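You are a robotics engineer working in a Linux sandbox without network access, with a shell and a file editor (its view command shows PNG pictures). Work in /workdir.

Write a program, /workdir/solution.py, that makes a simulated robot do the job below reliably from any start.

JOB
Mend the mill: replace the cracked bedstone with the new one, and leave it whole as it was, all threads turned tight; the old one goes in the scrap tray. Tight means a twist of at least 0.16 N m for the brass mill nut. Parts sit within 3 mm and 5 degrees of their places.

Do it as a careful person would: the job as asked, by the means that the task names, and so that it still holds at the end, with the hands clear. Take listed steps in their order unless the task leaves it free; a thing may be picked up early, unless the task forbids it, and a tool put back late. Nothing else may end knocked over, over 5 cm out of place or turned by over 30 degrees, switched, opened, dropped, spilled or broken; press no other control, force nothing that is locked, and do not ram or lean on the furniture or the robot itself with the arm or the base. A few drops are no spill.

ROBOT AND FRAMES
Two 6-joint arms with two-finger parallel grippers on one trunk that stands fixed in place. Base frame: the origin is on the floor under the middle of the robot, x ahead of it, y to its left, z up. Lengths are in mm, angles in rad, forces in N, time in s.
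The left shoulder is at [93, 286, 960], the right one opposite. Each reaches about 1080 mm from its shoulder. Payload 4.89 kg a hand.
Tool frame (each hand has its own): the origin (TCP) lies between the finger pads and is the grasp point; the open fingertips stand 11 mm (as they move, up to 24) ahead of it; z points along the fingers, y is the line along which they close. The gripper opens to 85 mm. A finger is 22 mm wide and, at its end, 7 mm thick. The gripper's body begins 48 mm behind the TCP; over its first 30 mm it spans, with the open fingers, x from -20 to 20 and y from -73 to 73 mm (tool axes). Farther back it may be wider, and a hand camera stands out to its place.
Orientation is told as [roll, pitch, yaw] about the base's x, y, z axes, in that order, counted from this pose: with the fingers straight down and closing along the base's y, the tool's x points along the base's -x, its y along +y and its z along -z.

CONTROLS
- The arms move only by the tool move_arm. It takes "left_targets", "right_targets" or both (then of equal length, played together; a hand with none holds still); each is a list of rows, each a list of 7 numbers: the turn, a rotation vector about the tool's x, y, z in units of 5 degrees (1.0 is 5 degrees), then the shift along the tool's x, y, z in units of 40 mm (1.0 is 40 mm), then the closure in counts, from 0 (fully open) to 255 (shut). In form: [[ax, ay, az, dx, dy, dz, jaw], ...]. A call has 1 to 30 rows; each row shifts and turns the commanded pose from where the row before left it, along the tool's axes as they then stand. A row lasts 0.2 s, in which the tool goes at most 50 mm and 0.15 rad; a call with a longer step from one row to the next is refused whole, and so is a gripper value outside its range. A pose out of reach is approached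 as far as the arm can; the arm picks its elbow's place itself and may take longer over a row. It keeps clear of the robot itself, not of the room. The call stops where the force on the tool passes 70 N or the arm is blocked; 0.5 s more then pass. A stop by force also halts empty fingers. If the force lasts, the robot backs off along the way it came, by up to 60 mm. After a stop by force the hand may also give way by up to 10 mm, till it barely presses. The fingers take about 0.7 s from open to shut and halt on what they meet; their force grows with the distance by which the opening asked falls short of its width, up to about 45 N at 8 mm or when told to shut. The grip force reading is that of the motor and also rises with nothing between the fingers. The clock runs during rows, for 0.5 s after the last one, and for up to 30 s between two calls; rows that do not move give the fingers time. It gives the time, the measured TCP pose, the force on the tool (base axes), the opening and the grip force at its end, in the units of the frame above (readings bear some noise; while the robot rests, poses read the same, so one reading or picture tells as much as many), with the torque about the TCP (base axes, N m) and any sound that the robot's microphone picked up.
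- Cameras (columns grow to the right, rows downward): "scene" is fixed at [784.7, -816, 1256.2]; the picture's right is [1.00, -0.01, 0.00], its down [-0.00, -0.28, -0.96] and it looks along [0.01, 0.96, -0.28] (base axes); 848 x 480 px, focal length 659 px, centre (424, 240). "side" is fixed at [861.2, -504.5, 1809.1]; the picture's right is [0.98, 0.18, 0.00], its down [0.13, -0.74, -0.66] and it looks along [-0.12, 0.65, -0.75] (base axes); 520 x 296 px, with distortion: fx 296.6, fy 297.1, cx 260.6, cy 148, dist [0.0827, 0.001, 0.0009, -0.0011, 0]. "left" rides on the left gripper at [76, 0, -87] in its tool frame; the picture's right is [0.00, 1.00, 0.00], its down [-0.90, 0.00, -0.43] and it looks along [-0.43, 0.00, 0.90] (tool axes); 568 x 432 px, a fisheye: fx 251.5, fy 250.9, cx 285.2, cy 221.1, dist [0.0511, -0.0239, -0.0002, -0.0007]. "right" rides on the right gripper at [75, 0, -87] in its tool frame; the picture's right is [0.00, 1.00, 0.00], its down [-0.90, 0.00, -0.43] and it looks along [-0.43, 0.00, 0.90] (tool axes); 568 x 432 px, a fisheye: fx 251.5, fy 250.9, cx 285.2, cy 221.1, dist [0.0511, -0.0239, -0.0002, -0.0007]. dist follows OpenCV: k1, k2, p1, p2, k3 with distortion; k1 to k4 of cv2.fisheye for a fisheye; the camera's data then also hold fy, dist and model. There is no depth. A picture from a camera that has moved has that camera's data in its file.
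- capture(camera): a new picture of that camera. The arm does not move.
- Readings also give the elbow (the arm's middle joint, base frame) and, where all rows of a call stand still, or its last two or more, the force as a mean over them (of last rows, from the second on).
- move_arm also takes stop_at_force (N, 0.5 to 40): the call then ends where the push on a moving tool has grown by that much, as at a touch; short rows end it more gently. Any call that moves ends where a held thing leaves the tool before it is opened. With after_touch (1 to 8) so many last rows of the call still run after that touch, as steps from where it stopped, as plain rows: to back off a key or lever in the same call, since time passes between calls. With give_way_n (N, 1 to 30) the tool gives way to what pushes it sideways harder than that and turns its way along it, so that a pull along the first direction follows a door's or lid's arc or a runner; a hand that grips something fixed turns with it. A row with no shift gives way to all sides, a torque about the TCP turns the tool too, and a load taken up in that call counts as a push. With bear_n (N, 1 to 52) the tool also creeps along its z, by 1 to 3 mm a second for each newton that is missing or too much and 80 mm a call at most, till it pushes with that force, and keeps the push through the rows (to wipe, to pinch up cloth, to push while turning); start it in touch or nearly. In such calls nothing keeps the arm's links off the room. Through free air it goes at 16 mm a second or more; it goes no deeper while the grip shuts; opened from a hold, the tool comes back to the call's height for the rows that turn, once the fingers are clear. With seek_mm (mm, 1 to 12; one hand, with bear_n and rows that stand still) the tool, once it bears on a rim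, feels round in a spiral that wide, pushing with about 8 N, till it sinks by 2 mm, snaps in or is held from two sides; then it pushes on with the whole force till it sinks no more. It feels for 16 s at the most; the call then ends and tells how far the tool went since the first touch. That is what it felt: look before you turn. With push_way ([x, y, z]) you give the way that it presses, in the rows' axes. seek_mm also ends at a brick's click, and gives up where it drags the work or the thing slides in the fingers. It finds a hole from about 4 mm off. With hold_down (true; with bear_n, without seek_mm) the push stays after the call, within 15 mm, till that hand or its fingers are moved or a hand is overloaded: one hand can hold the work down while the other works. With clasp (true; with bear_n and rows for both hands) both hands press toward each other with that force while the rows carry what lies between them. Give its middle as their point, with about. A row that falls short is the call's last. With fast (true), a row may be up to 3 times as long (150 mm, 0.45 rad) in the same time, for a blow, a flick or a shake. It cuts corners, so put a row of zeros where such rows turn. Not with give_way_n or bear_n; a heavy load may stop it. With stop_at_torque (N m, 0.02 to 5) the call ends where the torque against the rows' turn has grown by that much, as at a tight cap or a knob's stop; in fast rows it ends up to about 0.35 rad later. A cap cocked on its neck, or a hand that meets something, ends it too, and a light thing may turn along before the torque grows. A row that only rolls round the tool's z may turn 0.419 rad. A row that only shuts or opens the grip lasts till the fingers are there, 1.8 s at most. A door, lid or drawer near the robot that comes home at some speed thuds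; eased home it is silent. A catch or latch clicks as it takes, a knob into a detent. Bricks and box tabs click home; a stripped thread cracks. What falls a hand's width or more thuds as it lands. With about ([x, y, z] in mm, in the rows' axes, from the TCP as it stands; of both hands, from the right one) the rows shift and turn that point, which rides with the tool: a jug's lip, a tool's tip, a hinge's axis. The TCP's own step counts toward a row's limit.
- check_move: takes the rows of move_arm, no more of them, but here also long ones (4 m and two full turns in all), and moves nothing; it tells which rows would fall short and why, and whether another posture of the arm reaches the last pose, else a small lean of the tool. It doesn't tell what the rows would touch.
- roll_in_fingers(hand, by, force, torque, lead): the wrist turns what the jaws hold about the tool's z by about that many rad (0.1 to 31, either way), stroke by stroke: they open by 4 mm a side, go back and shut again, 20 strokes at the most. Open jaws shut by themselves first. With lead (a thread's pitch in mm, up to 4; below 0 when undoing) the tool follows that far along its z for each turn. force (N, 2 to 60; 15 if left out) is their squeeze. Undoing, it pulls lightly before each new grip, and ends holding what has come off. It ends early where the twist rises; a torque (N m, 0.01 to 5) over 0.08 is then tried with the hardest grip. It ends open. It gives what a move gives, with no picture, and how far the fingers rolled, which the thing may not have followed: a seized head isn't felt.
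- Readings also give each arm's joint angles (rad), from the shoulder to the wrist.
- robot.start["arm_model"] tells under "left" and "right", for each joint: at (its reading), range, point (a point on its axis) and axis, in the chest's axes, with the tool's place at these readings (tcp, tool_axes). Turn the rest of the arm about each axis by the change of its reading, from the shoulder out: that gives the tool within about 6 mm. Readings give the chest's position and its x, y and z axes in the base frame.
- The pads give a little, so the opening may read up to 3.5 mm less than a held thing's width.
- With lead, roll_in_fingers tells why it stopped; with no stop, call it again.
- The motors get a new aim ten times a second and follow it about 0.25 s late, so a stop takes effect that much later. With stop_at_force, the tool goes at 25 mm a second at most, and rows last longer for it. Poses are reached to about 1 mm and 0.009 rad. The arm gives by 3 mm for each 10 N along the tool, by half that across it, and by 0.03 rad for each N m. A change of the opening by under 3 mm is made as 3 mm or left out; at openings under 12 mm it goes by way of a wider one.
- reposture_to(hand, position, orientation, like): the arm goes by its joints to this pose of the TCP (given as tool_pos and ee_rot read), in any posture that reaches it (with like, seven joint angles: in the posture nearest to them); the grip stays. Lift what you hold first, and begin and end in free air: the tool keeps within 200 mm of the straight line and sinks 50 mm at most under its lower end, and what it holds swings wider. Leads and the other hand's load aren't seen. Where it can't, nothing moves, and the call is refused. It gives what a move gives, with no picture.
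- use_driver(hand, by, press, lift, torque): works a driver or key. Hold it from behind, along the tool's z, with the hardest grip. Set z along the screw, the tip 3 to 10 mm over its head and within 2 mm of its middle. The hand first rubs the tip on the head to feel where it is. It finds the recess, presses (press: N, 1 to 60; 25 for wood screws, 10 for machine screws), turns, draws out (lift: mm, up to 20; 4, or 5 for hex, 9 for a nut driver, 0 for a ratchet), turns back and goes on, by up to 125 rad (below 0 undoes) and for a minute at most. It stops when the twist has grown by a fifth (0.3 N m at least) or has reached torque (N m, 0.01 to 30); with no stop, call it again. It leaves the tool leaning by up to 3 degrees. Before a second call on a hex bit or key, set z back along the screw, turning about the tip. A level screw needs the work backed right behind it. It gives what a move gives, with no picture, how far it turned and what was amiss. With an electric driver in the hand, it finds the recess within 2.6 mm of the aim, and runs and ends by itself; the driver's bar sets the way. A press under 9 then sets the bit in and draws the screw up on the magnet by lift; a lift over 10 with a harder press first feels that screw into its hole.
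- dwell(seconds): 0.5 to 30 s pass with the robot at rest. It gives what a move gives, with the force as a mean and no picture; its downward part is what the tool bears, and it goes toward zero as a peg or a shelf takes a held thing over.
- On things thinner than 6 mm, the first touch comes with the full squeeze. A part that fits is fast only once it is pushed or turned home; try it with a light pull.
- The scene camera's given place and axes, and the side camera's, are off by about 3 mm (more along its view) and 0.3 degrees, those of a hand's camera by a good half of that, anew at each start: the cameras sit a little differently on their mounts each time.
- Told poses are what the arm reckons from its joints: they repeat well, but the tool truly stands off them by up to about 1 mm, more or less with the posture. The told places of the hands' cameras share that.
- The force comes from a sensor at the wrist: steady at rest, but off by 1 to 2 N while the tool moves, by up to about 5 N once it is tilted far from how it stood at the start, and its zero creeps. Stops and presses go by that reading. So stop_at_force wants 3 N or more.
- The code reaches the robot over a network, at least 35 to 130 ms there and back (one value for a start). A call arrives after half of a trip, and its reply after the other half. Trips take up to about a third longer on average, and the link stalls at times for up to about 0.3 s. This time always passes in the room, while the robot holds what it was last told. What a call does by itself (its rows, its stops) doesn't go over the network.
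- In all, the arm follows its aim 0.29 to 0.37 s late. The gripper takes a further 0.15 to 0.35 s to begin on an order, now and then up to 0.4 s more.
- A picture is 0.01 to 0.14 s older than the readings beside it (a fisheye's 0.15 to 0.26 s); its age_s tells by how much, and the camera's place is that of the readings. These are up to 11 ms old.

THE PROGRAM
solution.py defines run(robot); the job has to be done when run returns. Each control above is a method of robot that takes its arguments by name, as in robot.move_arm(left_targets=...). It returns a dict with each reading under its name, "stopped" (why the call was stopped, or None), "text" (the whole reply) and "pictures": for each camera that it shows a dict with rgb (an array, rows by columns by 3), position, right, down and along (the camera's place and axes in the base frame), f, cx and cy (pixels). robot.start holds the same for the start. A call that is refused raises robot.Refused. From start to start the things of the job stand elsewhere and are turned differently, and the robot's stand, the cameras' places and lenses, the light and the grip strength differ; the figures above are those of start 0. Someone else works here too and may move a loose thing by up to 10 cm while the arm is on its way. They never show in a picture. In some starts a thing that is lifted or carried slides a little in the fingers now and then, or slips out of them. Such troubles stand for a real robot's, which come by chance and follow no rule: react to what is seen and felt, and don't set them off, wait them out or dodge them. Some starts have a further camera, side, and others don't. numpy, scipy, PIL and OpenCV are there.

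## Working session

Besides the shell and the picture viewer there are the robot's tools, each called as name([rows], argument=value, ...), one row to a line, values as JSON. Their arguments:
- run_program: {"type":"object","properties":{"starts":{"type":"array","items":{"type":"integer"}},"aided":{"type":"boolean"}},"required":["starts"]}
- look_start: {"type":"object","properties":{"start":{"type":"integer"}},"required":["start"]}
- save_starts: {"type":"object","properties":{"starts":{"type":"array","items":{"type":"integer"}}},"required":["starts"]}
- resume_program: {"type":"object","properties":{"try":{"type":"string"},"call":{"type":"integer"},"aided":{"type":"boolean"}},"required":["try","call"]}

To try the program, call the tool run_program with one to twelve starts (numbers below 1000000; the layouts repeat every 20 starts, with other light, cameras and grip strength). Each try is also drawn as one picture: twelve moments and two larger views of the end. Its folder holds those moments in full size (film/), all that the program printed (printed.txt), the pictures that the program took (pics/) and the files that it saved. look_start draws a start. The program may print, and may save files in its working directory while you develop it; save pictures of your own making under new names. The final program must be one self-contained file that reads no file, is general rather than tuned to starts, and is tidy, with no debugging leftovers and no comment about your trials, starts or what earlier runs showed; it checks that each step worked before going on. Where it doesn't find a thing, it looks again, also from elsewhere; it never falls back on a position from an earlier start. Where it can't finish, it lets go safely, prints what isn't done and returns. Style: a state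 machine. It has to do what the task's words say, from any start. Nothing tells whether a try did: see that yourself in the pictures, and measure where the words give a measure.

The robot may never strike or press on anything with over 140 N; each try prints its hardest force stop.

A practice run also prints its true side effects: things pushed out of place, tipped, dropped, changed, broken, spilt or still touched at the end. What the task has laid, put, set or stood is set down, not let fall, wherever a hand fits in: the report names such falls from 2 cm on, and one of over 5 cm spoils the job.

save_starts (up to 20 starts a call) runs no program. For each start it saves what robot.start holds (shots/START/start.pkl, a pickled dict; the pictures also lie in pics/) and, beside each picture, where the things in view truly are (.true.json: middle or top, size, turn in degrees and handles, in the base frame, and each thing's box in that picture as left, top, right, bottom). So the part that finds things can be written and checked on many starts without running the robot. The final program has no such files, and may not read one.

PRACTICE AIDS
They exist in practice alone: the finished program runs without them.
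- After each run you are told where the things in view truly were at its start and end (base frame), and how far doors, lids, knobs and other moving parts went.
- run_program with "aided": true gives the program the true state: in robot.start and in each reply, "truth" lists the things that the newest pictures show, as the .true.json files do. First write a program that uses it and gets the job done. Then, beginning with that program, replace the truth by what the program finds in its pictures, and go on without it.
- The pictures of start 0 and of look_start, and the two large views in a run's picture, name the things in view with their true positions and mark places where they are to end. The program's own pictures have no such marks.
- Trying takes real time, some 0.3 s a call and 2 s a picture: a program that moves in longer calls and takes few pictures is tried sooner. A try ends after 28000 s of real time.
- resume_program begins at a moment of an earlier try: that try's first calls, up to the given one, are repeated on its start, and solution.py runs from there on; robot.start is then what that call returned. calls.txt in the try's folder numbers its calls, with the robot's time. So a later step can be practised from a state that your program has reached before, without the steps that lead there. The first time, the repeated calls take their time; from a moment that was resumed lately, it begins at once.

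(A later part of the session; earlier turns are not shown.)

run_program(starts=[280,282,284,286,287,288,291,293,294,295,298,299])

```text
start 280: the program ran to its end; ended at 700 s after 321 calls; force stops 0; side effects: none; picture: runs/026_start280/film.png
truly, at the start (base frame, mm): green mill middle [750.0, 206.0, 884.0], turned -8.0 degrees; bedstone middle [881.0, 14.0, 811.0], turned -64.0 degrees; red runner stone middle [750.0, 206.0, 873.0], turned -8.0 degrees; copper hopper middle [750.0, 206.0, 901.0], turned -8.0 degrees; steel collar middle [750.0, 206.0, 925.0], turned -8.0 degrees; green crank middle [781.0, 202.0, 953.0], turned -8.0 degrees; brass mill nut middle [750.0, 206.0, 963.0], turned -8.0 degrees; cracked bedstone middle [750.0, 206.0, 851.0], turned -8.0 degrees; scrap top [1015.0, -53.0, 804.0], turned 45.0 degrees; beech paint case middle [438.0, 523.0, 817.0], turned -45.0 degrees
truly, at the end (base frame, mm): green mill middle [750.0, 207.0, 884.0], turned -8.0 degrees; bedstone middle [750.0, 206.0, 851.0], turned -85.0 degrees; red runner stone middle [750.0, 207.0, 873.0], turned -8.0 degrees; copper hopper middle [750.0, 207.0, 901.0], turned -15.0 degrees; steel collar middle [750.0, 207.0, 925.0], turned -22.0 degrees; green crank middle [781.0, 202.0, 953.0], turned -9.0 degrees; brass mill nut middle [750.0, 207.0, 963.0], turned -57.0 degrees; cracked bedstone middle [1017.0, -59.0, 815.0], turned -40.0 degrees; scrap top [1015.0, -53.0, 804.0], turned 45.0 degrees; beech paint case middle [438.0, 523.0, 817.0], turned -45.0 degrees
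truly, parts that move: card drawer slides from 0 (shut) to 340 (open) mm: 0 at the start, 0 to 0 on the way, 0 at the end; gilding drawer slides from 0 (shut) to 340 (open) mm: 0 at the start, 0 to 0 on the way, 0 at the end; water mister trigger turns from 0 (shut) to 20 (open) degrees: -0 at the start, -0 to -0 on the way, -0 at the end; cloth drawer slides from 0 (shut) to 340 (open) mm: 0 at the start, 0 to 0 on the way, 0 at the end
The mill is mended and the cracked bedstone lies in the scrap tray.

start 282: the program ran to its end; ended at 700 s after 327 calls; force stops 0; side effects: none; picture: runs/026_start282/film.png
truly, at the start (base frame, mm): green mill middle [687.0, 221.0, 884.0], turned -42.0 degrees; bedstone middle [773.0, 107.0, 811.0], turned -10.0 degrees; red runner stone middle [687.0, 221.0, 873.0], turned -42.0 degrees; copper hopper middle [687.0, 221.0, 901.0], turned -42.0 degrees; steel collar middle [687.0, 221.0, 925.0], turned -42.0 degrees; green crank middle [710.0, 200.0, 953.0], turned -42.0 degrees; brass mill nut middle [687.0, 221.0, 963.0], turned -42.0 degrees; cracked bedstone middle [687.0, 221.0, 851.0], turned -42.0 degrees; scrap top [944.0, 18.0, 804.0], turned 45.0 degrees; finished olive panel middle [728.0, 566.0, 809.0], turned -47.0 degrees; gilded panel middle [629.0, 665.0, 809.0], turned -44.0 degrees; agate burnisher middle [798.0, 359.0, 806.0], turned 135.0 degrees; gesso lid middle [894.0, 555.0, 858.0], turned -45.0 degrees; varnish brush middle [827.0, 371.0, 806.0], turned 135.0 degrees; bole brush middle [845.0, 392.0, 805.0], turned 135.0 degrees; beech paint case middle [368.0, 594.0, 817.0], turned -45.0 degrees
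truly, at the end (base frame, mm): green mill middle [687.0, 221.0, 884.0], turned -42.0 degrees; bedstone middle [687.0, 222.0, 851.0], turned -65.0 degrees; red runner stone middle [686.0, 222.0, 873.0], turned -41.0 degrees; copper hopper middle [687.0, 222.0, 901.0], turned -42.0 degrees; steel collar middle [687.0, 222.0, 925.0], turned 20.0 degrees; green crank middle [710.0, 200.0, 953.0], turned -44.0 degrees; brass mill nut middle [687.0, 221.0, 963.0], turned 131.0 degrees; cracked bedstone middle [940.0, 22.0, 815.0], turned -81.0 degrees; scrap top [944.0, 18.0, 804.0], turned 45.0 degrees; beech paint case middle [368.0, 594.0, 817.0], turned -45.0 degrees
truly, parts that move: card drawer slides from 0 (shut) to 340 (open) mm: 0 at the start, 0 to 0 on the way, 0 at the end; water mister trigger turns from 0 (shut) to 20 (open) degrees: -0 at the start, -0 to -0 on the way, -0 at the end; gilding drawer slides from 0 (shut) to 340 (open) mm: 0 at the start, 0 to 0 on the way, 0 at the end; cloth drawer slides from 0 (shut) to 340 (open) mm: 0 at the start, 0 to 0 on the way, 0 at the end
The mill is mended and the cracked bedstone lies in the scrap tray.

start 284: the program ran to its end; ended at 752 s after 346 calls; force stops 0; side effects: none; picture: runs/026_start284/film.png
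truly, at the start (base frame, mm): green mill middle [732.0, 234.0, 884.0], turned -120.0 degrees; bedstone middle [927.0, 211.0, 811.0], turned 15.0 degrees; red runner stone middle [732.0, 234.0, 873.0], turned -120.0 degrees; copper hopper middle [732.0, 234.0, 901.0], turned -120.0 degrees; steel collar middle [732.0, 234.0, 925.0], turned -120.0 degrees; green crank middle [716.0, 207.0, 953.0], turned -120.0 degrees; brass mill nut middle [732.0, 234.0, 963.0], turned -120.0 degrees; cracked bedstone middle [732.0, 234.0, 851.0], turned -120.0 degrees; scrap top [952.0, 24.0, 804.0], turned 139.0 degrees
truly, at the end (base frame, mm): green mill middle [732.0, 234.0, 884.0], turned -120.0 degrees; bedstone middle [732.0, 233.0, 851.0], turned 54.0 degrees; red runner stone middle [732.0, 234.0, 873.0], turned -119.0 degrees; copper hopper middle [732.0, 233.0, 901.0], turned -128.0 degrees; steel collar middle [733.0, 234.0, 925.0], turned -120.0 degrees; green crank middle [716.0, 207.0, 953.0], turned -121.0 degrees; brass mill nut middle [732.0, 234.0, 963.0], turned -165.0 degrees; cracked bedstone middle [960.0, 25.0, 815.0], turned -92.0 degrees; scrap top [952.0, 24.0, 804.0], turned 139.0 degrees; beech paint case middle [438.0, 594.0, 817.0], turned -45.0 degrees
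truly, parts that move: card drawer slides from 0 (shut) to 340 (open) mm: 0 at the start, 0 to 0 on the way, 0 at the end; gilding drawer slides from 0 (shut) to 340 (open) mm: 0 at the start, 0 to 0 on the way, 0 at the end; water mister trigger turns from 0 (shut) to 20 (open) degrees: -0 at the start, -0 to -0 on the way, -0 at the end; cloth drawer slides from 0 (shut) to 340 (open) mm: 0 at the start, 0 to 0 on the way, 0 at the end
lift: the crank slipped from the fingers
lift: the new bedstone slipped from the fingers
The mill is mended and the cracked bedstone lies in the scrap tray.

start 286: the program ran to its end; ended at 856 s after 403 calls; force stops 0; side effects: none; picture: runs/026_start286/film.png
truly, at the start (base frame, mm): green mill middle [779.0, 186.0, 884.0], turned -75.0 degrees; bedstone middle [908.0, 36.0, 811.0], turned 109.0 degrees; red runner stone middle [779.0, 186.0, 873.0], turned -75.0 degrees; copper hopper middle [779.0, 186.0, 901.0], turned -75.0 degrees; steel collar middle [779.0, 186.0, 925.0], turned -75.0 degrees; green crank middle [787.0, 156.0, 953.0], turned -75.0 degrees; brass mill nut middle [779.0, 186.0, 963.0], turned -75.0 degrees; cracked bedstone middle [779.0, 186.0, 851.0], turned -75.0 degrees; scrap top [1015.0, -53.0, 804.0], turned 45.0 degrees
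truly, at the end (base frame, mm): green mill middle [779.0, 186.0, 884.0], turned -75.0 degrees; bedstone middle [780.0, 186.0, 851.0], turned 126.0 degrees; red runner stone middle [780.0, 186.0, 873.0], turned -76.0 degrees; copper hopper middle [779.0, 187.0, 901.0], turned -70.0 degrees; steel collar middle [779.0, 186.0, 925.0], turned -81.0 degrees; green crank middle [786.0, 155.0, 953.0], turned -76.0 degrees; brass mill nut middle [779.0, 186.0, 963.0], turned -139.0 degrees; cracked bedstone middle [1015.0, -56.0, 815.0], turned -105.0 degrees; scrap top [1015.0, -53.0, 804.0], turned 45.0 degrees; beech paint case middle [438.0, 523.0, 817.0], turned -45.0 degrees
truly, parts that move: card drawer slides from 0 (shut) to 340 (open) mm: 0 at the start, 0 to 0 on the way, 0 at the end; cloth drawer slides from 0 (shut) to 340 (open) mm: 0 at the start, 0 to 0 on the way, 0 at the end; gilding drawer slides from 0 (shut) to 340 (open) mm: 0 at the start, 0 to 0 on the way, 0 at the end; water mister trigger turns from 0 (shut) to 20 (open) degrees: -0 at the start, -0 to -0 on the way, -0 at the end
The mill is mended and the cracked bedstone lies in the scrap tray.

start 287: the program ran to its end; ended at 672 s after 310 calls; force stops 0; side effects: none; picture: runs/026_start287/film.png
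truly, at the start (base frame, mm): green mill middle [752.0, 278.0, 884.0], turned -6.0 degrees; bedstone middle [913.0, 128.0, 811.0], turned 58.0 degrees; red runner stone middle [752.0, 278.0, 873.0], turned -6.0 degrees; copper hopper middle [752.0, 278.0, 901.0], turned -6.0 degrees; steel collar middle [752.0, 278.0, 925.0], turned -6.0 degrees; green crank middle [784.0, 275.0, 953.0], turned -6.0 degrees; brass mill nut middle [752.0, 278.0, 963.0], turned -6.0 degrees; cracked bedstone middle [752.0, 278.0, 851.0], turned -6.0 degrees; scrap top [1015.0, 18.0, 804.0], turned 45.0 degrees; beech paint case middle [438.0, 594.0, 817.0], turned -45.0 degrees
truly, at the end (base frame, mm): green mill middle [752.0, 278.0, 884.0], turned -6.0 degrees; bedstone middle [753.0, 278.0, 851.0], turned 21.0 degrees; red runner stone middle [753.0, 277.0, 873.0], turned -12.0 degrees; copper hopper middle [753.0, 277.0, 901.0], turned -15.0 degrees; steel collar middle [753.0, 278.0, 925.0], turned -6.0 degrees; green crank middle [783.0, 275.0, 953.0], turned -6.0 degrees; brass mill nut middle [752.0, 278.0, 963.0], turned -54.0 degrees; cracked bedstone middle [1017.0, 9.0, 815.0], turned -12.0 degrees; scrap top [1015.0, 18.0, 804.0], turned 45.0 degrees; beech paint case middle [438.0, 594.0, 817.0], turned -45.0 degrees
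truly, parts that move: card drawer slides from 0 (shut) to 340 (open) mm: 0 at the start, 0 to 0 on the way, 0 at the end; gilding drawer slides from 0 (shut) to 340 (open) mm: 0 at the start, 0 to 0 on the way, 0 at the end; water mister trigger turns from 0 (shut) to 20 (open) degrees: -0 at the start, -0 to -0 on the way, -0 at the end; cloth drawer slides from 0 (shut) to 340 (open) mm: 0 at the start, 0 to 0 on the way, 0 at the end
The mill is mended and the cracked bedstone lies in the scrap tray.

start 288: the program ran to its end; ended at 854 s after 407 calls; force stops 0; side effects: none; picture: runs/026_start288/film.png
truly, at the start (base frame, mm): green mill middle [739.0, 193.0, 884.0], turned -89.0 degrees; bedstone middle [810.0, 33.0, 811.0], turned -123.0 degrees; red runner stone middle [739.0, 193.0, 873.0], turned -89.0 degrees; copper hopper middle [739.0, 193.0, 901.0], turned -89.0 degrees; steel collar middle [739.0, 193.0, 925.0], turned -89.0 degrees; green crank middle [740.0, 162.0, 953.0], turned -89.0 degrees; brass mill nut middle [739.0, 193.0, 963.0], turned -89.0 degrees; cracked bedstone middle [739.0, 193.0, 851.0], turned -89.0 degrees; scrap top [979.0, -18.0, 804.0], turned 45.0 degrees; beech paint case middle [403.0, 559.0, 817.0], turned -45.0 degrees
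truly, at the end (base frame, mm): green mill middle [739.0, 193.0, 884.0], turned -89.0 degrees; bedstone middle [739.0, 194.0, 851.0], turned -150.0 degrees; red runner stone middle [738.0, 193.0, 873.0], turned -77.0 degrees; copper hopper middle [739.0, 193.0, 901.0], turned -78.0 degrees; steel collar middle [738.0, 193.0, 925.0], turned -87.0 degrees; green crank middle [740.0, 162.0, 953.0], turned -89.0 degrees; brass mill nut middle [739.0, 193.0, 963.0], turned -113.0 degrees; cracked bedstone middle [980.0, -18.0, 815.0], turned -132.0 degrees; scrap top [979.0, -18.0, 804.0], turned 45.0 degrees; beech paint case middle [403.0, 559.0, 817.0], turned -45.0 degrees
truly, parts that move: card drawer slides from 0 (shut) to 340 (open) mm: 0 at the start, 0 to 0 on the way, 0 at the end; water mister trigger turns from 0 (shut) to 20 (open) degrees: -0 at the start, -0 to -0 on the way, -0 at the end; gilding drawer slides from 0 (shut) to 340 (open) mm: 0 at the start, 0 to 0 on the way, 0 at the end; cloth drawer slides from 0 (shut) to 340 (open) mm: 0 at the start, 0 to 0 on the way, 0 at the end
lift: the runner stone slipped from the fingers
lift: the cracked bedstone slipped from the fingers
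thread_on: the left hand was stopped: stopped in row 4 (left hand): the held thing left the tool; the commanded pose is now the measured one
lift: the new bedstone slipped from the fingers
grip: the nut isn't between the fingers
The mill is mended and the cracked bedstone lies in the scrap tray.

start 291: the program ran to its end; ended at 656 s after 319 calls; force stops 0; side effects: none; picture: runs/026_start291/film.png
truly, at the start (base frame, mm): green mill middle [811.0, 133.0, 884.0], turned -18.0 degrees; bedstone middle [945.0, 0.0, 811.0], turned -57.0 degrees; red runner stone middle [811.0, 133.0, 873.0], turned -18.0 degrees; copper hopper middle [811.0, 133.0, 901.0], turned -18.0 degrees; steel collar middle [811.0, 133.0, 925.0], turned -18.0 degrees; green crank middle [842.0, 124.0, 953.0], turned -18.0 degrees; brass mill nut middle [811.0, 133.0, 963.0], turned -18.0 degrees; cracked bedstone middle [811.0, 133.0, 851.0], turned -18.0 degrees; scrap top [1050.0, -88.0, 804.0], turned 45.0 degrees; beech paint case middle [474.0, 488.0, 817.0], turned -45.0 degrees; gilded panel middle [735.0, 559.0, 809.0], turned -44.0 degrees; finished olive panel middle [834.0, 460.0, 809.0], turned -47.0 degrees; gessoed panel middle [636.0, 658.0, 809.0], turned -46.0 degrees
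truly, at the end (base frame, mm): green mill middle [811.0, 133.0, 884.0], turned -18.0 degrees; bedstone middle [811.0, 132.0, 851.0], turned -57.0 degrees; red runner stone middle [812.0, 133.0, 873.0], turned -19.0 degrees; copper hopper middle [811.0, 133.0, 901.0], turned -5.0 degrees; steel collar middle [811.0, 133.0, 925.0], turned -24.0 degrees; green crank middle [841.0, 123.0, 953.0], turned -18.0 degrees; brass mill nut middle [811.0, 133.0, 963.0], turned -83.0 degrees; cracked bedstone middle [1046.0, -97.0, 815.0], turned -41.0 degrees; scrap top [1050.0, -88.0, 804.0], turned 45.0 degrees; beech paint case middle [474.0, 488.0, 817.0], turned -45.0 degrees
truly, parts that move: card drawer slides from 0 (shut) to 340 (open) mm: 0 at the start, 0 to 0 on the way, 0 at the end; gilding drawer slides from 0 (shut) to 340 (open) mm: 0 at the start, 0 to 0 on the way, 0 at the end; water mister trigger turns from 0 (shut) to 20 (open) degrees: -0 at the start, -0 to -0 on the way, -0 at the end; cloth drawer slides from 0 (shut) to 340 (open) mm: 0 at the start, 0 to 0 on the way, 0 at the end
The mill is mended and the cracked bedstone lies in the scrap tray.

start 293: the program ran to its end; ended at 662 s after 321 calls; force stops 0; side effects: none; picture: runs/026_start293/film.png
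truly, at the start (base frame, mm): green mill middle [687.0, 401.0, 884.0], turned -19.0 degrees; bedstone middle [781.0, 281.0, 811.0], turned -176.0 degrees; red runner stone middle [687.0, 401.0, 873.0], turned -19.0 degrees; copper hopper middle [687.0, 401.0, 901.0], turned -19.0 degrees; steel collar middle [687.0, 401.0, 925.0], turned -19.0 degrees; green crank middle [717.0, 391.0, 953.0], turned -19.0 degrees; brass mill nut middle [687.0, 401.0, 963.0], turned -19.0 degrees; cracked bedstone middle [687.0, 401.0, 851.0], turned -19.0 degrees; scrap top [979.0, 124.0, 804.0], turned 45.0 degrees; beech paint case middle [403.0, 700.0, 817.0], turned -45.0 degrees
truly, at the end (base frame, mm): green mill middle [687.0, 401.0, 884.0], turned -19.0 degrees; bedstone middle [687.0, 401.0, 851.0], turned 148.0 degrees; red runner stone middle [687.0, 402.0, 873.0], turned -19.0 degrees; copper hopper middle [687.0, 401.0, 901.0], turned -25.0 degrees; steel collar middle [687.0, 401.0, 925.0], turned -20.0 degrees; green crank middle [717.0, 390.0, 953.0], turned -20.0 degrees; brass mill nut middle [687.0, 401.0, 963.0], turned -63.0 degrees; cracked bedstone middle [990.0, 122.0, 815.0], turned -39.0 degrees; scrap top [979.0, 124.0, 804.0], turned 45.0 degrees
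truly, parts that move: card drawer slides from 0 (shut) to 340 (open) mm: 0 at the start, 0 to 0 on the way, 0 at the end; gilding drawer slides from 0 (shut) to 340 (open) mm: 0 at the start, 0 to 0 on the way, 0 at the end; water mister trigger turns from 0 (shut) to 20 (open) degrees: -0 at the start, -0 to -0 on the way, -0 at the end; cloth drawer slides from 0 (shut) to 340 (open) mm: 0 at the start, 0 to 0 on the way, 0 at the end
The mill is mended and the cracked bedstone lies in the scrap tray.

start 294: the program ran to its end; ended at 697 s after 328 calls; force stops 0; side effects: none; picture: runs/026_start294/film.png
truly, at the start (base frame, mm): green mill middle [767.0, 259.0, 884.0], turned -87.0 degrees; bedstone middle [865.0, 104.0, 811.0], turned -95.0 degrees; red runner stone middle [767.0, 259.0, 873.0], turned -87.0 degrees; copper hopper middle [767.0, 259.0, 901.0], turned -87.0 degrees; steel collar middle [767.0, 259.0, 925.0], turned -87.0 degrees; green crank middle [768.0, 227.0, 953.0], turned -87.0 degrees; brass mill nut middle [767.0, 259.0, 963.0], turned -87.0 degrees; cracked bedstone middle [767.0, 259.0, 851.0], turned -87.0 degrees; scrap top [979.0, 53.0, 804.0], turned 45.0 degrees; beech paint case middle [403.0, 629.0, 817.0], turned -45.0 degrees
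truly, at the end (base frame, mm): green mill middle [767.0, 259.0, 884.0], turned -87.0 degrees; bedstone middle [766.0, 258.0, 851.0], turned -83.0 degrees; red runner stone middle [767.0, 259.0, 873.0], turned -83.0 degrees; copper hopper middle [767.0, 258.0, 901.0], turned -74.0 degrees; steel collar middle [767.0, 258.0, 925.0], turned -88.0 degrees; green crank middle [768.0, 228.0, 953.0], turned -89.0 degrees; brass mill nut middle [767.0, 259.0, 963.0], turned -128.0 degrees; cracked bedstone middle [973.0, 42.0, 815.0], turned -74.0 degrees; scrap top [979.0, 53.0, 804.0], turned 45.0 degrees; beech paint case middle [403.0, 629.0, 817.0], turned -45.0 degrees
truly, parts that move: card drawer slides from 0 (shut) to 340 (open) mm: 0 at the start, 0 to 0 on the way, 0 at the end; water mister trigger turns from 0 (shut) to 20 (open) degrees: -0 at the start, -0 to -0 on the way, -0 at the end; gilding drawer slides from 0 (shut) to 340 (open) mm: 0 at the start, 0 to 0 on the way, 0 at the end; cloth drawer slides from 0 (shut) to 340 (open) mm: 0 at the start, 0 to 0 on the way, 0 at the end
lift: the hopper slipped from the fingers
The mill is mended and the cracked bedstone lies in the scrap tray.

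start 295: the program ran to its end; ended at 748 s after 341 calls; force stops 0; side effects: none; picture: runs/026_start295/film.png
truly, at the start (base frame, mm): green mill middle [717.0, 268.0, 884.0], turned -23.0 degrees; bedstone middle [764.0, 48.0, 811.0], turned -143.0 degrees; red runner stone middle [717.0, 268.0, 873.0], turned -23.0 degrees; copper hopper middle [717.0, 268.0, 901.0], turned -23.0 degrees; steel collar middle [717.0, 268.0, 925.0], turned -23.0 degrees; green crank middle [746.0, 256.0, 953.0], turned -23.0 degrees; brass mill nut middle [717.0, 268.0, 963.0], turned -23.0 degrees; cracked bedstone middle [717.0, 268.0, 851.0], turned -23.0 degrees; scrap top [911.0, 43.0, 804.0], turned -137.0 degrees
truly, at the end (base frame, mm): green mill middle [717.0, 268.0, 884.0], turned -23.0 degrees; bedstone middle [717.0, 268.0, 851.0], turned -129.0 degrees; red runner stone middle [717.0, 268.0, 873.0], turned -22.0 degrees; copper hopper middle [717.0, 267.0, 901.0], turned -22.0 degrees; steel collar middle [717.0, 268.0, 925.0], turned 16.0 degrees; green crank middle [746.0, 256.0, 953.0], turned -24.0 degrees; brass mill nut middle [717.0, 268.0, 963.0], turned -72.0 degrees; cracked bedstone middle [914.0, 40.0, 815.0], turned -2.0 degrees; scrap top [911.0, 43.0, 804.0], turned -137.0 degrees; beech paint case middle [368.0, 594.0, 817.0], turned -45.0 degrees
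truly, parts that move: card drawer slides from 0 (shut) to 340 (open) mm: 0 at the start, 0 to 0 on the way, 0 at the end; gilding drawer slides from 0 (shut) to 340 (open) mm: 0 at the start, 0 to 0 on the way, 0 at the end; water mister trigger turns from 0 (shut) to 20 (open) degrees: -0 at the start, -0 to -0 on the way, -0 at the end; cloth drawer slides from 0 (shut) to 340 (open) mm: 0 at the start, 0 to 0 on the way, 0 at the end
grip: the collar isn't between the fingers
The mill is mended and the cracked bedstone lies in the scrap tray.

start 298: the program ran to its end; ended at 694 s after 318 calls; force stops 0; side effects: none; picture: runs/026_start298/film.png
truly, at the start (base frame, mm): green mill middle [556.0, -206.0, 884.0], turned -128.0 degrees; bedstone middle [536.0, -423.0, 811.0], turned -30.0 degrees; red runner stone middle [556.0, -206.0, 873.0], turned -128.0 degrees; copper hopper middle [556.0, -206.0, 901.0], turned -128.0 degrees; steel collar middle [556.0, -206.0, 925.0], turned -128.0 degrees; green crank middle [537.0, -231.0, 953.0], turned -128.0 degrees; brass mill nut middle [556.0, -206.0, 963.0], turned -128.0 degrees; cracked bedstone middle [556.0, -206.0, 851.0], turned -128.0 degrees; scrap top [580.0, -655.0, 804.0], turned 0.0 degrees; scrap tray middle [580.0, -655.0, 811.0], turned 0.0 degrees; water mister trigger middle [775.0, -704.0, 980.0], turned to -0.0 degrees (shut 0.0, open 20.0)
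truly, at the end (base frame, mm): green mill middle [556.0, -206.0, 884.0], turned -128.0 degrees; bedstone middle [556.0, -207.0, 851.0], turned -4.0 degrees; red runner stone middle [556.0, -207.0, 873.0], turned -127.0 degrees; copper hopper middle [556.0, -206.0, 901.0], turned -127.0 degrees; steel collar middle [557.0, -206.0, 925.0], turned -128.0 degrees; green crank middle [537.0, -231.0, 953.0], turned -129.0 degrees; brass mill nut middle [556.0, -206.0, 963.0], turned 178.0 degrees; cracked bedstone middle [580.0, -660.0, 815.0], turned 174.0 degrees; scrap top [580.0, -655.0, 804.0], turned 0.0 degrees
truly, parts that move: water mister trigger turns from 0 (shut) to 20 (open) degrees: -0 at the start, -0 to -0 on the way, -0 at the end; card drawer slides from 0 (shut) to 340 (open) mm: 0 at the start, 0 to 0 on the way, 0 at the end; gilding drawer slides from 0 (shut) to 340 (open) mm: 0 at the start, 0 to 0 on the way, 0 at the end; cloth drawer slides from 0 (shut) to 340 (open) mm: 0 at the start, 0 to 0 on the way, 0 at the end
The mill is mended and the cracked bedstone lies in the scrap tray.

start 299: the program ran to its end; ended at 696 s after 317 calls; force stops 0; side effects: none; picture: runs/026_start299/film.png
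truly, at the start (base frame, mm): green mill middle [675.0, 313.0, 884.0], turned -83.0 degrees; bedstone middle [728.0, 156.0, 811.0], turned -99.0 degrees; red runner stone middle [675.0, 313.0, 873.0], turned -83.0 degrees; copper hopper middle [675.0, 313.0, 901.0], turned -83.0 degrees; steel collar middle [675.0, 313.0, 925.0], turned -83.0 degrees; green crank middle [679.0, 282.0, 953.0], turned -83.0 degrees; brass mill nut middle [675.0, 313.0, 963.0], turned -83.0 degrees; cracked bedstone middle [675.0, 313.0, 851.0], turned -83.0 degrees; scrap top [857.0, 72.0, 804.0], turned 1.0 degrees; beech paint case middle [332.0, 629.0, 817.0], turned -45.0 degrees; gilded panel middle [594.0, 700.0, 809.0], turned -44.0 degrees; finished olive panel middle [693.0, 601.0, 809.0], turned -47.0 degrees; gessoed panel middle [495.0, 799.0, 809.0], turned -46.0 degrees
truly, at the end (base frame, mm): green mill middle [675.0, 313.0, 884.0], turned -83.0 degrees; bedstone middle [675.0, 313.0, 851.0], turned -92.0 degrees; red runner stone middle [675.0, 313.0, 873.0], turned -83.0 degrees; copper hopper middle [675.0, 313.0, 901.0], turned -82.0 degrees; steel collar middle [676.0, 314.0, 925.0], turned -88.0 degrees; green crank middle [679.0, 282.0, 953.0], turned -84.0 degrees; brass mill nut middle [675.0, 313.0, 963.0], turned -125.0 degrees; cracked bedstone middle [859.0, 71.0, 815.0], turned -83.0 degrees; scrap top [857.0, 72.0, 804.0], turned 2.0 degrees
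truly, parts that move: card drawer slides from 0 (shut) to 340 (open) mm: 0 at the start, 0 to 0 on the way, 0 at the end; gilding drawer slides from 0 (shut) to 340 (open) mm: 0 at the start, 0 to 0 on the way, 0 at the end; water mister trigger turns from 0 (shut) to 20 (open) degrees: -0 at the start, -0 to -0 on the way, -0 at the end; cloth drawer slides from 0 (shut) to 340 (open) mm: 0 at the start, 0 to 0 on the way, 0 at the end
The mill is mended and the cracked bedstone lies in the scrap tray.
```

```bash
cd /workdir && md5sum solution.py dev/solution_run026.py; grep -n -i -E "truth|pickle|open\(|imwrite|debug|trial|start [0-9]|TODO|run 0" solution.py; echo ---; grep -n "^import\|^from" solution.py; echo ---; grep -n "print(" solution.py; echo ---; for s in 284 288 294 295; do echo == $s; cat runs/026_start$s/printed.txt; ls runs/026_start$s; done
```

```text
52984c1a914352df8ffe006dd70422c2  solution.py
52984c1a914352df8ffe006dd70422c2  dev/solution_run026.py
---
7:import itertools
8:import math
9:from dataclasses import dataclass, replace
10:from enum import Enum, auto
12:import cv2
13:import numpy as np
14:from scipy import ndimage
15:from scipy.optimize import least_squares
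16:from scipy.spatial import ConvexHull
17:from scipy.spatial.transform import Rotation
---
1257:                print(f"{state.name.lower()}: {trouble}")
1442:            print(f"There is no way to move the {self.errand.shape.name} where it has to go.")
1581:            print(f"The {shape.name} is nowhere to be seen.")
1603:        print("The mill is mended and the cracked bedstone lies in the scrap tray.")
1643:            print(f"give_up: {trouble}")
1644:        print(f"Not done: {'; '.join(self.undone()) or 'the last check of the mill'}.")
---
== 284
lift: the crank slipped from the fingers
lift: the new bedstone slipped from the fingers
The mill is mended and the cracked bedstone lies in the scrap tray.
calls.txt
film
film.png
pics
printed.txt
solution.py
== 288
lift: the runner stone slipped from the fingers
lift: the cracked bedstone slipped from the fingers
thread_on: the left hand was stopped: stopped in row 4 (left hand): the held thing left the tool; the commanded pose is now the measured one
lift: the new bedstone slipped from the fingers
grip: the nut isn't between the fingers
The mill is mended and the cracked bedstone lies in the scrap tray.
calls.txt
film
film.png
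pics
printed.txt
solution.py
== 294
lift: the hopper slipped from the fingers
The mill is mended and the cracked bedstone lies in the scrap tray.
calls.txt
film
film.png
pics
printed.txt
solution.py
== 295
grip: the collar isn't between the fingers
The mill is mended and the cracked bedstone lies in the scrap tray.
calls.txt
film
film.png
pics
printed.txt
solution.py
```

View /workdir/runs/026_start288/film.png

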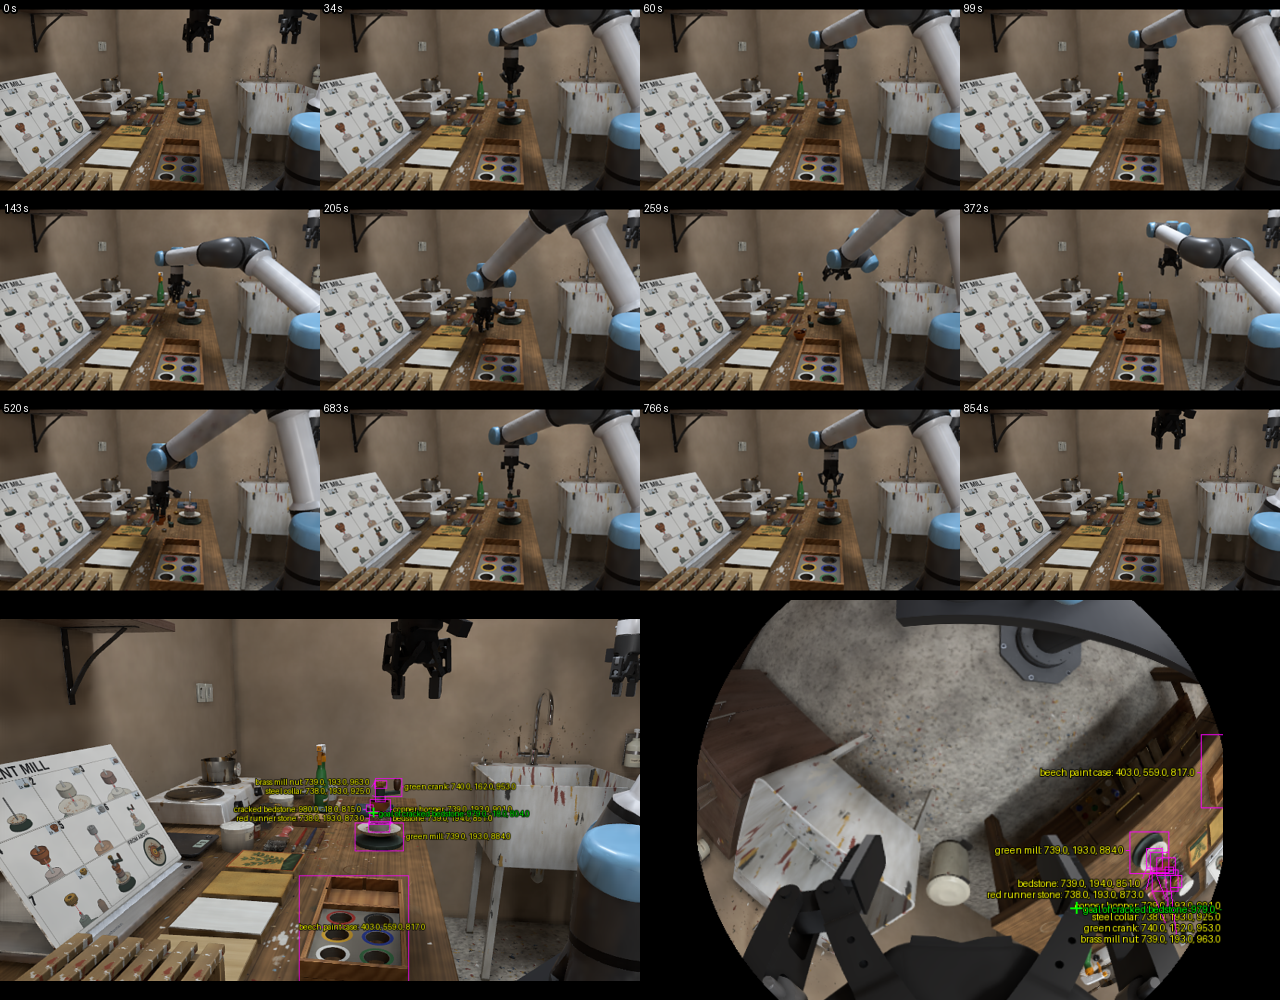

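View /workdir/runs/026_start284/film.png

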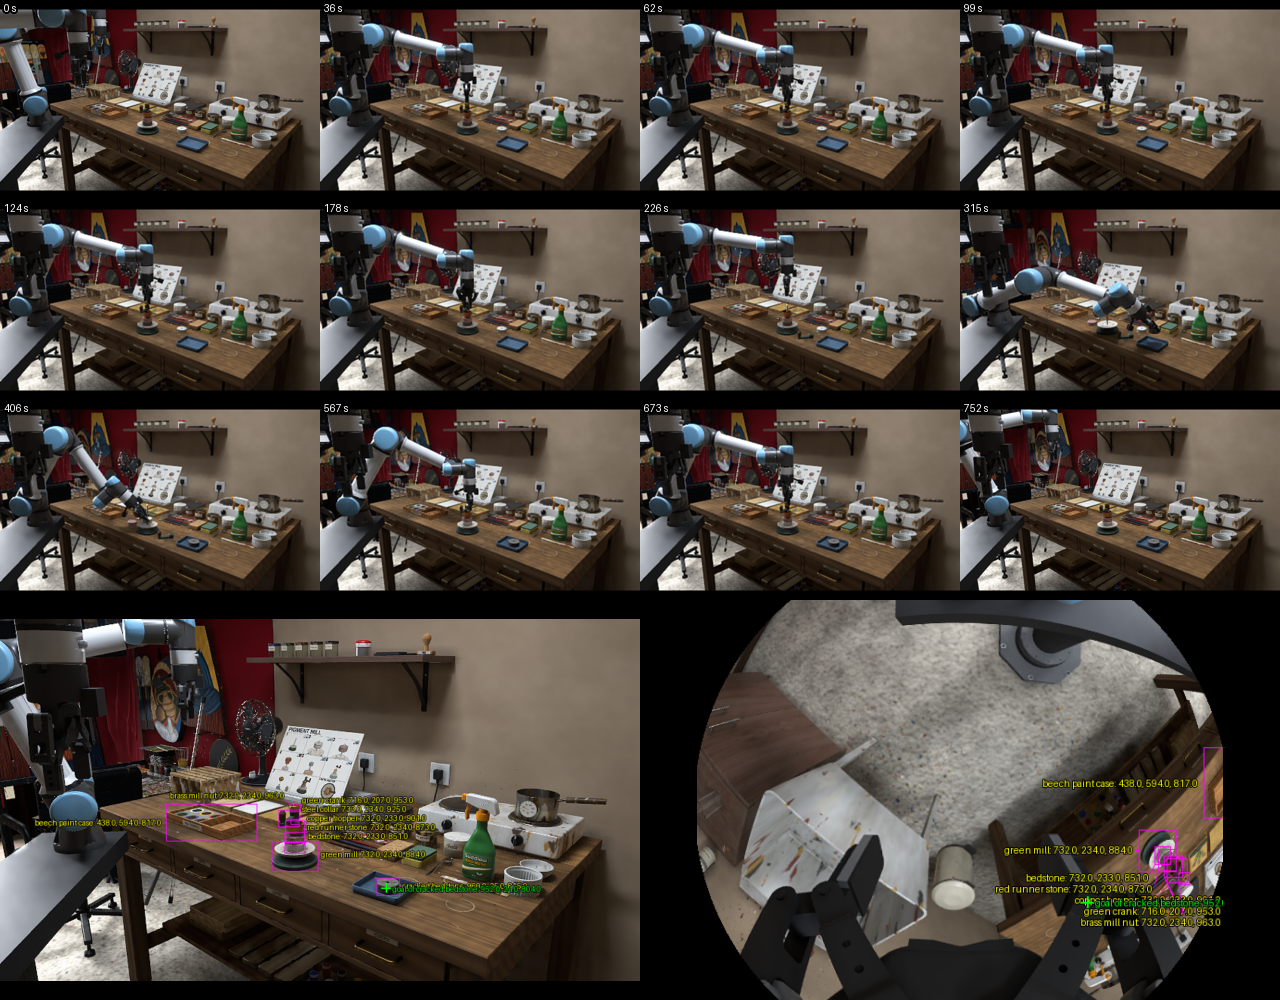

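```bash
cd /workdir; tail -n 32 runs/026_start288/calls.txt | cut -c1-260; echo; grep -n -i "tight" solution.py | head -30
```

```text
376 808.2 s move_arm
377 809.1 s move_arm
378 809.9 s move_arm
379 810.8 s move_arm
380 812.0 s move_arm
381 812.9 s move_arm
382 814.4 s move_arm
383 815.4 s move_arm
384 816.9 s move_arm
385 818.3 s move_arm
386 820.5 s move_arm
387 821.4 s move_arm
388 823.9 s move_arm
389 824.9 s move_arm
390 825.0 s capture
391 827.9 s move_arm
392 828.9 s move_arm
393 829.0 s capture
394 831.2 s move_arm
395 832.2 s move_arm
396 832.3 s capture
397 834.6 s move_arm
398 835.6 s move_arm
399 835.7 s capture
400 839.2 s move_arm
401 840.2 s move_arm
402 840.3 s capture
403 846.6 s move_arm
404 847.7 s move_arm
405 847.8 s capture
406 851.8 s move_arm
407 853.7 s move_arm

1216:TIGHT_TORQUE = 0.25
1547:        """Run the nut down its thread and tighten it."""
1557:                if hand.read("ft_torque")[2] - idle > TIGHT_TORQUE:
1561:        raise Trouble("the nut doesn't get tight")
```

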